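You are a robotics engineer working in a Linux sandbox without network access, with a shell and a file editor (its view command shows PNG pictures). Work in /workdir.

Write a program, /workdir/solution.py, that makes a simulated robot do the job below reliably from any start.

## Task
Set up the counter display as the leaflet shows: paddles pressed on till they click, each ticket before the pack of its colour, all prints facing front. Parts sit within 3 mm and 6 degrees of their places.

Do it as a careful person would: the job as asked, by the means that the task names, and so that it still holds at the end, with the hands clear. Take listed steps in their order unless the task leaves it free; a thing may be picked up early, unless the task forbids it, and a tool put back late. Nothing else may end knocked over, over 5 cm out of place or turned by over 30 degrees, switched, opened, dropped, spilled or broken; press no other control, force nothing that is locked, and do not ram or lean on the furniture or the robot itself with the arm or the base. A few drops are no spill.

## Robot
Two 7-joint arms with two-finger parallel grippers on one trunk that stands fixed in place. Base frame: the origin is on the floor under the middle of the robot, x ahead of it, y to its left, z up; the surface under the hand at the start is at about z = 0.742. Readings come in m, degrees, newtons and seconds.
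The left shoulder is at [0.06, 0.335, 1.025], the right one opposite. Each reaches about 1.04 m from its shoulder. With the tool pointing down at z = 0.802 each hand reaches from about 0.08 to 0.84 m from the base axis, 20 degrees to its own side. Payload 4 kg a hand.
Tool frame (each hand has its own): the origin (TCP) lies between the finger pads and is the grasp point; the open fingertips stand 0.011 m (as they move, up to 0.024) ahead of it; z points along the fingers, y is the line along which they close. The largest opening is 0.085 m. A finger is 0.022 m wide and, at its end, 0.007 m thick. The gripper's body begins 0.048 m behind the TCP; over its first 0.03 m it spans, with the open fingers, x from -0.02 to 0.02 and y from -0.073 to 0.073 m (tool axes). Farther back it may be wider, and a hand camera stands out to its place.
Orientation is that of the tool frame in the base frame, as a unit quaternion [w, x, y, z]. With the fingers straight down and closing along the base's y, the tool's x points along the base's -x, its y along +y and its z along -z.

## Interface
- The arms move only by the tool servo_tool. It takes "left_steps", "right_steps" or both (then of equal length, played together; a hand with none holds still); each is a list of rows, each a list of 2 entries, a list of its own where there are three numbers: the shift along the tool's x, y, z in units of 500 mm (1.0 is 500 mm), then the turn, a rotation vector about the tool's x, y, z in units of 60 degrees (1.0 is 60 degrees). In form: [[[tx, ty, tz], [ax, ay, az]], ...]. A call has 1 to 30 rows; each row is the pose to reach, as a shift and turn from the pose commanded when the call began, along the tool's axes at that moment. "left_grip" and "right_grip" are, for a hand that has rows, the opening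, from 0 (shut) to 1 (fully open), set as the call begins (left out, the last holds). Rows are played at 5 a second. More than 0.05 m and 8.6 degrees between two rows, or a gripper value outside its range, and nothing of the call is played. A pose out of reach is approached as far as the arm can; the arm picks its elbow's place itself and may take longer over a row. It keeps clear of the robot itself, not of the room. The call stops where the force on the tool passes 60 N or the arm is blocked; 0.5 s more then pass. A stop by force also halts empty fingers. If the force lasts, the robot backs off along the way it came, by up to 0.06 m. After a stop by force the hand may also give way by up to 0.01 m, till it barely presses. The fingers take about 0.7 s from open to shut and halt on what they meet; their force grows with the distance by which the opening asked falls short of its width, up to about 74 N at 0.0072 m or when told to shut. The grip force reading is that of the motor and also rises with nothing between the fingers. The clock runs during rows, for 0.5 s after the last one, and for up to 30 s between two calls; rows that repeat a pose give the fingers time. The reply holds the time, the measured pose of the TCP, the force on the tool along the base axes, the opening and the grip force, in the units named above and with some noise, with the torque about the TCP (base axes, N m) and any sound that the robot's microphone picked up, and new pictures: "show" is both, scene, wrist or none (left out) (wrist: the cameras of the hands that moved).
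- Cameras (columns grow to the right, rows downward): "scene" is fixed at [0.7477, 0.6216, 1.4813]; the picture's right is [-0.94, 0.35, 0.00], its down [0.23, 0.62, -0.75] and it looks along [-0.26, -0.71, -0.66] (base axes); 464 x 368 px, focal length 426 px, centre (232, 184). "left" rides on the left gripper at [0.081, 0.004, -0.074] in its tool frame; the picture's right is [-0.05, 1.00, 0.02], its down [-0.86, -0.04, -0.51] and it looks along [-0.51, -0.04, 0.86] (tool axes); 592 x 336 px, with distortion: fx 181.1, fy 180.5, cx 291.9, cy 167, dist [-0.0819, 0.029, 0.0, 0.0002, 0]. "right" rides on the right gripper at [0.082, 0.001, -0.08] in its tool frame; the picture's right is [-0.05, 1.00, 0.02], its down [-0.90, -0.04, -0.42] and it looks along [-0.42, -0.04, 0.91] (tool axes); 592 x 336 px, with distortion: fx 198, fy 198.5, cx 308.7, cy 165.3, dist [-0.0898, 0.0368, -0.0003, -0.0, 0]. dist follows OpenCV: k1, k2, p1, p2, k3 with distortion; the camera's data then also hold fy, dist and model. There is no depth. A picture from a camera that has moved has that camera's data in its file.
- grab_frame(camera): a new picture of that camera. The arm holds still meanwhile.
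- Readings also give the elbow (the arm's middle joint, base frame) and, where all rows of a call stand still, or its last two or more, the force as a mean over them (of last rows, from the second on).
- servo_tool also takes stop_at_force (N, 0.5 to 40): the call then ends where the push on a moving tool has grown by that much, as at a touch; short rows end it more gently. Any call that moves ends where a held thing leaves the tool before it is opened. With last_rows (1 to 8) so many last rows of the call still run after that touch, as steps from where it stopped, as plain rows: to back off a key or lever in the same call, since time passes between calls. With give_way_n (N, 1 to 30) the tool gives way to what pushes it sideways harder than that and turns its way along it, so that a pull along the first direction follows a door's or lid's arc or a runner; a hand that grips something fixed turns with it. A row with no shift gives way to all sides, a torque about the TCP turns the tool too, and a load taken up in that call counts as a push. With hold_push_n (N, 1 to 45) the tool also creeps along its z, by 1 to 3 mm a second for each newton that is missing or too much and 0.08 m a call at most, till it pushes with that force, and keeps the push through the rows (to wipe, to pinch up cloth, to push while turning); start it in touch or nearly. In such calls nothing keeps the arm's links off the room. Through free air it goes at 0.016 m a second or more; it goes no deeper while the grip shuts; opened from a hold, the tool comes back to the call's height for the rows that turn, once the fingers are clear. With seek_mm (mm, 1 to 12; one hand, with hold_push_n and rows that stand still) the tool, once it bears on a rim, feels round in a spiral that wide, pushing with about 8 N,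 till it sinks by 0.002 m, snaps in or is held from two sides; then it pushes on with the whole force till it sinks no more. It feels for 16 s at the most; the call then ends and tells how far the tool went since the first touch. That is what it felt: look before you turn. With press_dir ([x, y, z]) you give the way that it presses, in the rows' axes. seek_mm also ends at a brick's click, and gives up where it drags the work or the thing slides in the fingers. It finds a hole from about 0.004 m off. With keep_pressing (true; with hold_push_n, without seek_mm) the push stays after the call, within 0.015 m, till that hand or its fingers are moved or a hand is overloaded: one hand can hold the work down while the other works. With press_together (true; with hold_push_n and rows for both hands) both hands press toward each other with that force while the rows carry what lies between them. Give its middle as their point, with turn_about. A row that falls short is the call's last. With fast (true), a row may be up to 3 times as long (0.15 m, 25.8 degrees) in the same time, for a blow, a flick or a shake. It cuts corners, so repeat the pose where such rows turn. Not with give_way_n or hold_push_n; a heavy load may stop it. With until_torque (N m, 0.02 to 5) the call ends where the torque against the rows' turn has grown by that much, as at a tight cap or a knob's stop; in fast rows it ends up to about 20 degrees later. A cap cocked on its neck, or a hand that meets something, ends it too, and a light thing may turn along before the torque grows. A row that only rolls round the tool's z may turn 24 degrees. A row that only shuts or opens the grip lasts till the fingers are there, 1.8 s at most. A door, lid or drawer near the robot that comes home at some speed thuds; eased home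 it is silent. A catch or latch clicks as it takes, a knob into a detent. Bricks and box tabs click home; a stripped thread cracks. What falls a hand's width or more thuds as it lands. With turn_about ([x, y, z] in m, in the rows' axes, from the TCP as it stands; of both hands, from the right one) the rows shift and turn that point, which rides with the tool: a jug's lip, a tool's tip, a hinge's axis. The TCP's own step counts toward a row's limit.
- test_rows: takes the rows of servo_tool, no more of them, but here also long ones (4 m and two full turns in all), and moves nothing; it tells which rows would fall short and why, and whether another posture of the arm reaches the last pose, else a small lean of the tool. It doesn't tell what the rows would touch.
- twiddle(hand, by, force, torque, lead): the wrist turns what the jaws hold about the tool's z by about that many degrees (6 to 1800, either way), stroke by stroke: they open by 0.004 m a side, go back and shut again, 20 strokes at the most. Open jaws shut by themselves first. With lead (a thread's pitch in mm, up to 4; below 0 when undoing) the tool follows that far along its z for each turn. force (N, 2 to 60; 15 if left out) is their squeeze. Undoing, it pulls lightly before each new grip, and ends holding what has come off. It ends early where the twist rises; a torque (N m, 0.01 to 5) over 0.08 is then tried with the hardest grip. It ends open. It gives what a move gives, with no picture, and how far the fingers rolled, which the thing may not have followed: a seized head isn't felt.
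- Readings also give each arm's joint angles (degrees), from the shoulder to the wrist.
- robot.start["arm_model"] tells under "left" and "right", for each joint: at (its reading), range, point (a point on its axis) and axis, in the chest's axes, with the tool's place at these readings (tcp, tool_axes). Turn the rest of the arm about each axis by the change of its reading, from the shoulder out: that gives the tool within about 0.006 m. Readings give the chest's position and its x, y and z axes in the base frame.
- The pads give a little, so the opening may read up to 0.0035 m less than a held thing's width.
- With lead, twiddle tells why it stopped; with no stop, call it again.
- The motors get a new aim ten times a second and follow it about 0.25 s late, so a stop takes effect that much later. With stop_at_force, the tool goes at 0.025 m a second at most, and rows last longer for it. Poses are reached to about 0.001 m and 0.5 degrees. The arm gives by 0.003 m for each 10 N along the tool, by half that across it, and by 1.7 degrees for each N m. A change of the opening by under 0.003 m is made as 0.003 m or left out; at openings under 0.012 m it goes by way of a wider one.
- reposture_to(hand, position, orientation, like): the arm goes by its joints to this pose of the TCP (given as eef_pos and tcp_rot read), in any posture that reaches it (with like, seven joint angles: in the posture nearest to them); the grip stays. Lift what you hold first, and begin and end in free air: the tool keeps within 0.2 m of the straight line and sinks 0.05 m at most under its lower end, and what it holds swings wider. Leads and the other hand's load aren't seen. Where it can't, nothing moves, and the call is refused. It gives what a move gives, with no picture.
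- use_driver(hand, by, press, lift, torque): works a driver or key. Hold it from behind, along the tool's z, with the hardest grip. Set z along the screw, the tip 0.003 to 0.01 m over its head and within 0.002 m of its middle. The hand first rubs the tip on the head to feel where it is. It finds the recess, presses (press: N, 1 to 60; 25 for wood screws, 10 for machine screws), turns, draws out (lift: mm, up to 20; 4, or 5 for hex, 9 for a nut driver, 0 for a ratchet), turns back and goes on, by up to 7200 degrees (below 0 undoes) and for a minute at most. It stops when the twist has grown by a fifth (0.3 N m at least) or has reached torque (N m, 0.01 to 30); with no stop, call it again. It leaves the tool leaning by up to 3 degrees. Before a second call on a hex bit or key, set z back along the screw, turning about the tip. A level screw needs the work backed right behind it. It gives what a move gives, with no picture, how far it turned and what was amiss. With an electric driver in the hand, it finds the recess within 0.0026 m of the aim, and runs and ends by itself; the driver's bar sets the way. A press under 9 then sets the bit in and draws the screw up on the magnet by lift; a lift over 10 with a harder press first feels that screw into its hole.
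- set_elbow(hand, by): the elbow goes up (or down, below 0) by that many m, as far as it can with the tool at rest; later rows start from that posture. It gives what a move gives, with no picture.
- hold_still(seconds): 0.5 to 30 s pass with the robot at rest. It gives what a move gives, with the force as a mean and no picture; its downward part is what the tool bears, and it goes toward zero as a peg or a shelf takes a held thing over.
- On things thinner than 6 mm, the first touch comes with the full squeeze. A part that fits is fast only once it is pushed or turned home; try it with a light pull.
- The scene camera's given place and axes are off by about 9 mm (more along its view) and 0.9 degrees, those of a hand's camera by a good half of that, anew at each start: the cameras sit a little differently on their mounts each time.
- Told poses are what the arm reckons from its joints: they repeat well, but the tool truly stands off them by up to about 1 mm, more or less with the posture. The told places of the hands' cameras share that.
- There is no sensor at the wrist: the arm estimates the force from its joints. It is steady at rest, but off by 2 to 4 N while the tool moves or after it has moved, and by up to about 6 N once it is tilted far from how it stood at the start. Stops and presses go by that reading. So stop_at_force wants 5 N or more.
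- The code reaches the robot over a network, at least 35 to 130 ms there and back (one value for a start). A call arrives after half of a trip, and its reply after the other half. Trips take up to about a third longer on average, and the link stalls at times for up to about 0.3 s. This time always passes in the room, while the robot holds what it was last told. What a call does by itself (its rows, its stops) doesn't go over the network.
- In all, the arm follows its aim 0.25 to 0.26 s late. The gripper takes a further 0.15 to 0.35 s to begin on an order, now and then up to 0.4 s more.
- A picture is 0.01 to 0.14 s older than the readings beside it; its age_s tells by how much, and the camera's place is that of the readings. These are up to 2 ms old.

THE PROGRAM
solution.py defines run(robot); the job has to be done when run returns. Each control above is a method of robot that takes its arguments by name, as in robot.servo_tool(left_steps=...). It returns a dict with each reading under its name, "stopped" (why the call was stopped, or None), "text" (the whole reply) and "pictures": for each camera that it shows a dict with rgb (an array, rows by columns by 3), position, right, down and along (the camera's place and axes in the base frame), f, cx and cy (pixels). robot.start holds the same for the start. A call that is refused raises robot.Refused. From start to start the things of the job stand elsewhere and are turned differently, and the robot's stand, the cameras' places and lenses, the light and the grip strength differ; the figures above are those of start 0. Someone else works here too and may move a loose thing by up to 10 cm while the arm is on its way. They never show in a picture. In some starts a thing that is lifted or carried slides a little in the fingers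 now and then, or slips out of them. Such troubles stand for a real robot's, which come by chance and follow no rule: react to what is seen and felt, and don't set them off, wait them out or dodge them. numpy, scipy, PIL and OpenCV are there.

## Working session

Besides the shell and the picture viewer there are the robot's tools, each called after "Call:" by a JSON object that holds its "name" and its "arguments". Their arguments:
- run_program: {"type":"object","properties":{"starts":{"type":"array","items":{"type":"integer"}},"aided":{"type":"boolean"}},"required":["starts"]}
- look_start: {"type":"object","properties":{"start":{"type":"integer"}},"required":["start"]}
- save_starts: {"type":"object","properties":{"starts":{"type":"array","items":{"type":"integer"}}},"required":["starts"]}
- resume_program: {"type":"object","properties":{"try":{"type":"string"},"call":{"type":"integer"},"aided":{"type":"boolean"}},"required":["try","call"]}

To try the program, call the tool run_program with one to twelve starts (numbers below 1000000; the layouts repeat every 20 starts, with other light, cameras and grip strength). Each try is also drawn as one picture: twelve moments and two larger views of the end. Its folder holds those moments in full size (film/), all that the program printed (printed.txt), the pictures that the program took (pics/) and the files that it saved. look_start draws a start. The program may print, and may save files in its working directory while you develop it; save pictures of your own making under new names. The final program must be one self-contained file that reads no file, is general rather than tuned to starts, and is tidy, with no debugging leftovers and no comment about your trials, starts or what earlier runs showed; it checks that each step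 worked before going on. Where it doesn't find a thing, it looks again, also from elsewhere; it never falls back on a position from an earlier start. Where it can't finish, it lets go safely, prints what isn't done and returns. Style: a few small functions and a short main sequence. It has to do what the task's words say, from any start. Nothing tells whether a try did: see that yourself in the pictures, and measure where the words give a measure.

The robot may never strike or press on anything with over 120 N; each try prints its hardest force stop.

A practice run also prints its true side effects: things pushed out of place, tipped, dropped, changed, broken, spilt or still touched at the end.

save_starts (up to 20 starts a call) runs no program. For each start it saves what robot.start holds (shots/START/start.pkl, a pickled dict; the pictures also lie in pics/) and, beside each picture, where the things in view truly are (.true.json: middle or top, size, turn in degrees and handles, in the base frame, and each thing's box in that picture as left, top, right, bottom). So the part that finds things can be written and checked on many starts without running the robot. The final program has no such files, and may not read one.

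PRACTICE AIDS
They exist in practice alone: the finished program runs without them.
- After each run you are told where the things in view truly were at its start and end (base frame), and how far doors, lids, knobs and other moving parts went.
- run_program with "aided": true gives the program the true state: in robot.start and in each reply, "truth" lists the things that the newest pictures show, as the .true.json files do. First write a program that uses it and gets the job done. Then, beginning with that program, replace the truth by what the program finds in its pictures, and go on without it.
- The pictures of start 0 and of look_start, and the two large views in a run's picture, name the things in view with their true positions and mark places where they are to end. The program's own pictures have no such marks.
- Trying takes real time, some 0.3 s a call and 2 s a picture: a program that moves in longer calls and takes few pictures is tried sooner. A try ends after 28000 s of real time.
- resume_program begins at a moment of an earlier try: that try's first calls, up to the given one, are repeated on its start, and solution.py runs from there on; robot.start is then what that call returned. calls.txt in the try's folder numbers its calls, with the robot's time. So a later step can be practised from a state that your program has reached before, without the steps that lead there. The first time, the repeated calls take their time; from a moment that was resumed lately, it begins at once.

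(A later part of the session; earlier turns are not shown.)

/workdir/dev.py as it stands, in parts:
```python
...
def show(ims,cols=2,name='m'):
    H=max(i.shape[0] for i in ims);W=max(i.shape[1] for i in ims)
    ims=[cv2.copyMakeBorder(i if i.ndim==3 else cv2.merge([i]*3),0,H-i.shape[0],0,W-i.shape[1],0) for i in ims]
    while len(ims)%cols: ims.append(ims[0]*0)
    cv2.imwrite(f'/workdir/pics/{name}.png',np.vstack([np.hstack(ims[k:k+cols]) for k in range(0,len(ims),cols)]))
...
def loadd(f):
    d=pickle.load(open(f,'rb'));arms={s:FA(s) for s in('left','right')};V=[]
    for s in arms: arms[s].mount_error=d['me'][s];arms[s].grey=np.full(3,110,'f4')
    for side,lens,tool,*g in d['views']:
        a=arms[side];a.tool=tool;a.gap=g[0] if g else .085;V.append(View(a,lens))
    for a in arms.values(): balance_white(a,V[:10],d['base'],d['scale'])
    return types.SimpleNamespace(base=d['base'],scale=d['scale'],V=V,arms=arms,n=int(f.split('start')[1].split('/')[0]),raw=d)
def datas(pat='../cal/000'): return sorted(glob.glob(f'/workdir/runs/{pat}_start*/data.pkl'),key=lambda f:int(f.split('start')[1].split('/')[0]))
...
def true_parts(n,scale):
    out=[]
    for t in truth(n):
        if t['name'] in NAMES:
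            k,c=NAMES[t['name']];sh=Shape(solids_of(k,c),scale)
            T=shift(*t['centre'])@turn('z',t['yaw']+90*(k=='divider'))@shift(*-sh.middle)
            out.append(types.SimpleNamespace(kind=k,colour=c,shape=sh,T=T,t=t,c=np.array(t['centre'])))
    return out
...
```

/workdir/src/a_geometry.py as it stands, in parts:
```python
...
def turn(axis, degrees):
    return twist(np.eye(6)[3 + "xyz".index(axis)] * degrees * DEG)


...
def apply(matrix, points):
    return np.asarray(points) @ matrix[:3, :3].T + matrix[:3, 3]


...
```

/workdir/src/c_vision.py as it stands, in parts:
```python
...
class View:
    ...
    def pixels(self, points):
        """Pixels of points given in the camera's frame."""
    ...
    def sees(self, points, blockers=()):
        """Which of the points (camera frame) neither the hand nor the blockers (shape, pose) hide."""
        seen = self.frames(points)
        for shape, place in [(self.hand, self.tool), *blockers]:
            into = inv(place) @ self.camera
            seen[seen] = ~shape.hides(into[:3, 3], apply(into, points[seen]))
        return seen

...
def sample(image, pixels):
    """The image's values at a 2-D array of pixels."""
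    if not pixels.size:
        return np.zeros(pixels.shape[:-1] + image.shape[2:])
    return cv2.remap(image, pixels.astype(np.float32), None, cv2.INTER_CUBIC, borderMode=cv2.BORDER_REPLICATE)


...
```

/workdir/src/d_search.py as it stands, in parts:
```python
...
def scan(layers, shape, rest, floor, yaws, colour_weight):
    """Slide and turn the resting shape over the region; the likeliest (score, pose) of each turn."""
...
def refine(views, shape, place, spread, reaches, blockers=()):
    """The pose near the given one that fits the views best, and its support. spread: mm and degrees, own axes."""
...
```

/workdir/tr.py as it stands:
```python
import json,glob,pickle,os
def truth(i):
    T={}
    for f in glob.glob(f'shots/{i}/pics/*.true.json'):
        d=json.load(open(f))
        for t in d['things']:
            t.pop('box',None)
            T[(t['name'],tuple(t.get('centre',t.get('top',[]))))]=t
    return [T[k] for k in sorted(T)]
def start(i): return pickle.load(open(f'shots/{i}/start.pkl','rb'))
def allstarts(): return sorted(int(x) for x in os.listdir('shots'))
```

View /workdir/pics/m.png

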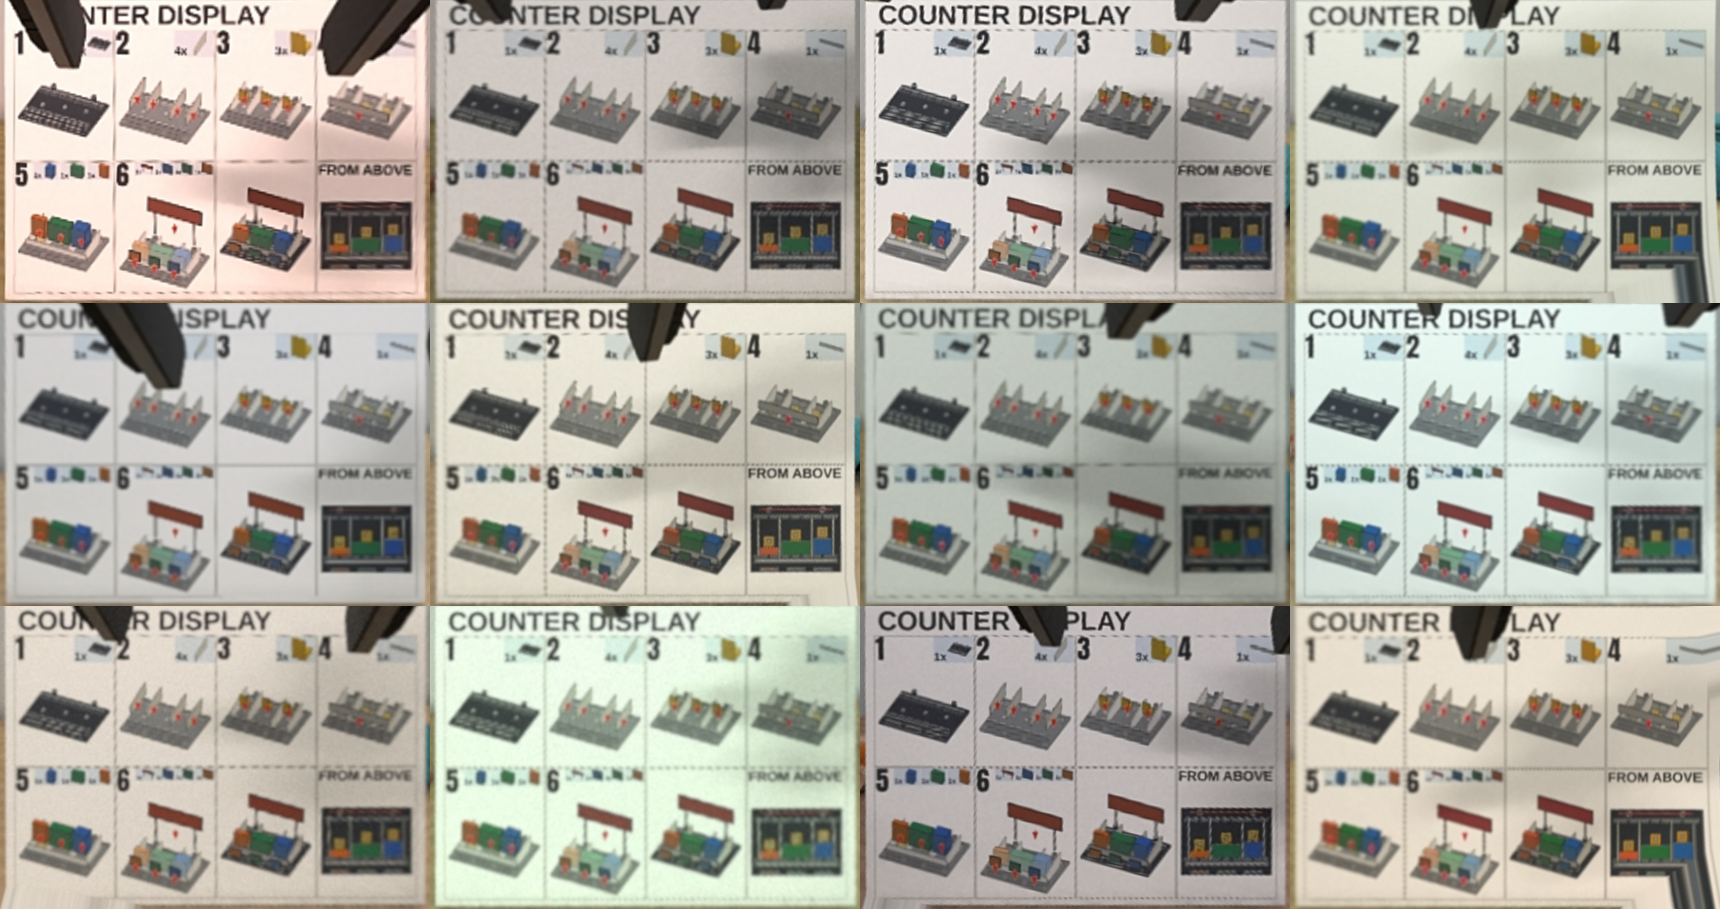

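```bash
cd /workdir
cat > t3.py <<'E'
from dev import *
ims=[]
for f in [datas()[k] for k in(1,2,9)]:
    d=loadd(f);P=true_parts(d.n,d.scale);row=[]
    for p in P:
        if p.kind in('pack','sign') or p.kind=='ticket':
            bl=[(q.shape,q.T) for q in P if q is not p];V=d.V[:10]+d.V[11:16]
            T,su=refine(d.V[11:16],p.shape,p.T,(1,1,1,2,1,2),(3,2,2,1.5),bl);col=[]
            for s in(0,180):
                F=T@turn('z',s);y=p.shape.solids[0][:,1].min()
                xs=np.arange(p.shape.low[0],p.shape.high[0],d.scale/3);zs=np.arange(p.shape.high[2],p.shape.solids[0][:,2].min(),-d.scale/3)
                g=np.stack(np.meshgrid(xs,[y],zs,indexing='ij'),-1)[:,0].transpose(1,0,2)
                def q(v):
                    e=(inv(F)@v.camera)[:3,3]-g.mean((0,1));return -e[1]/norm(e)**3*v.lens['f']**2*v.sees(apply(inv(v.camera)@F,g[::10,::10].reshape(-1,3)),bl).mean()**3
                v=max(V,key=q);im=sample(v.rgb,v.pixels(apply(inv(v.camera)@F,g))).clip(0,255).astype('u1')[...,::-1]
                col.append(cv2.copyMakeBorder(im,0,260-im.shape[0],0,5,0))
            row.append(np.vstack(col))
    ims.append(np.hstack(row))
show(ims,1)
E
python t3.py
```

```text
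(no output)
```

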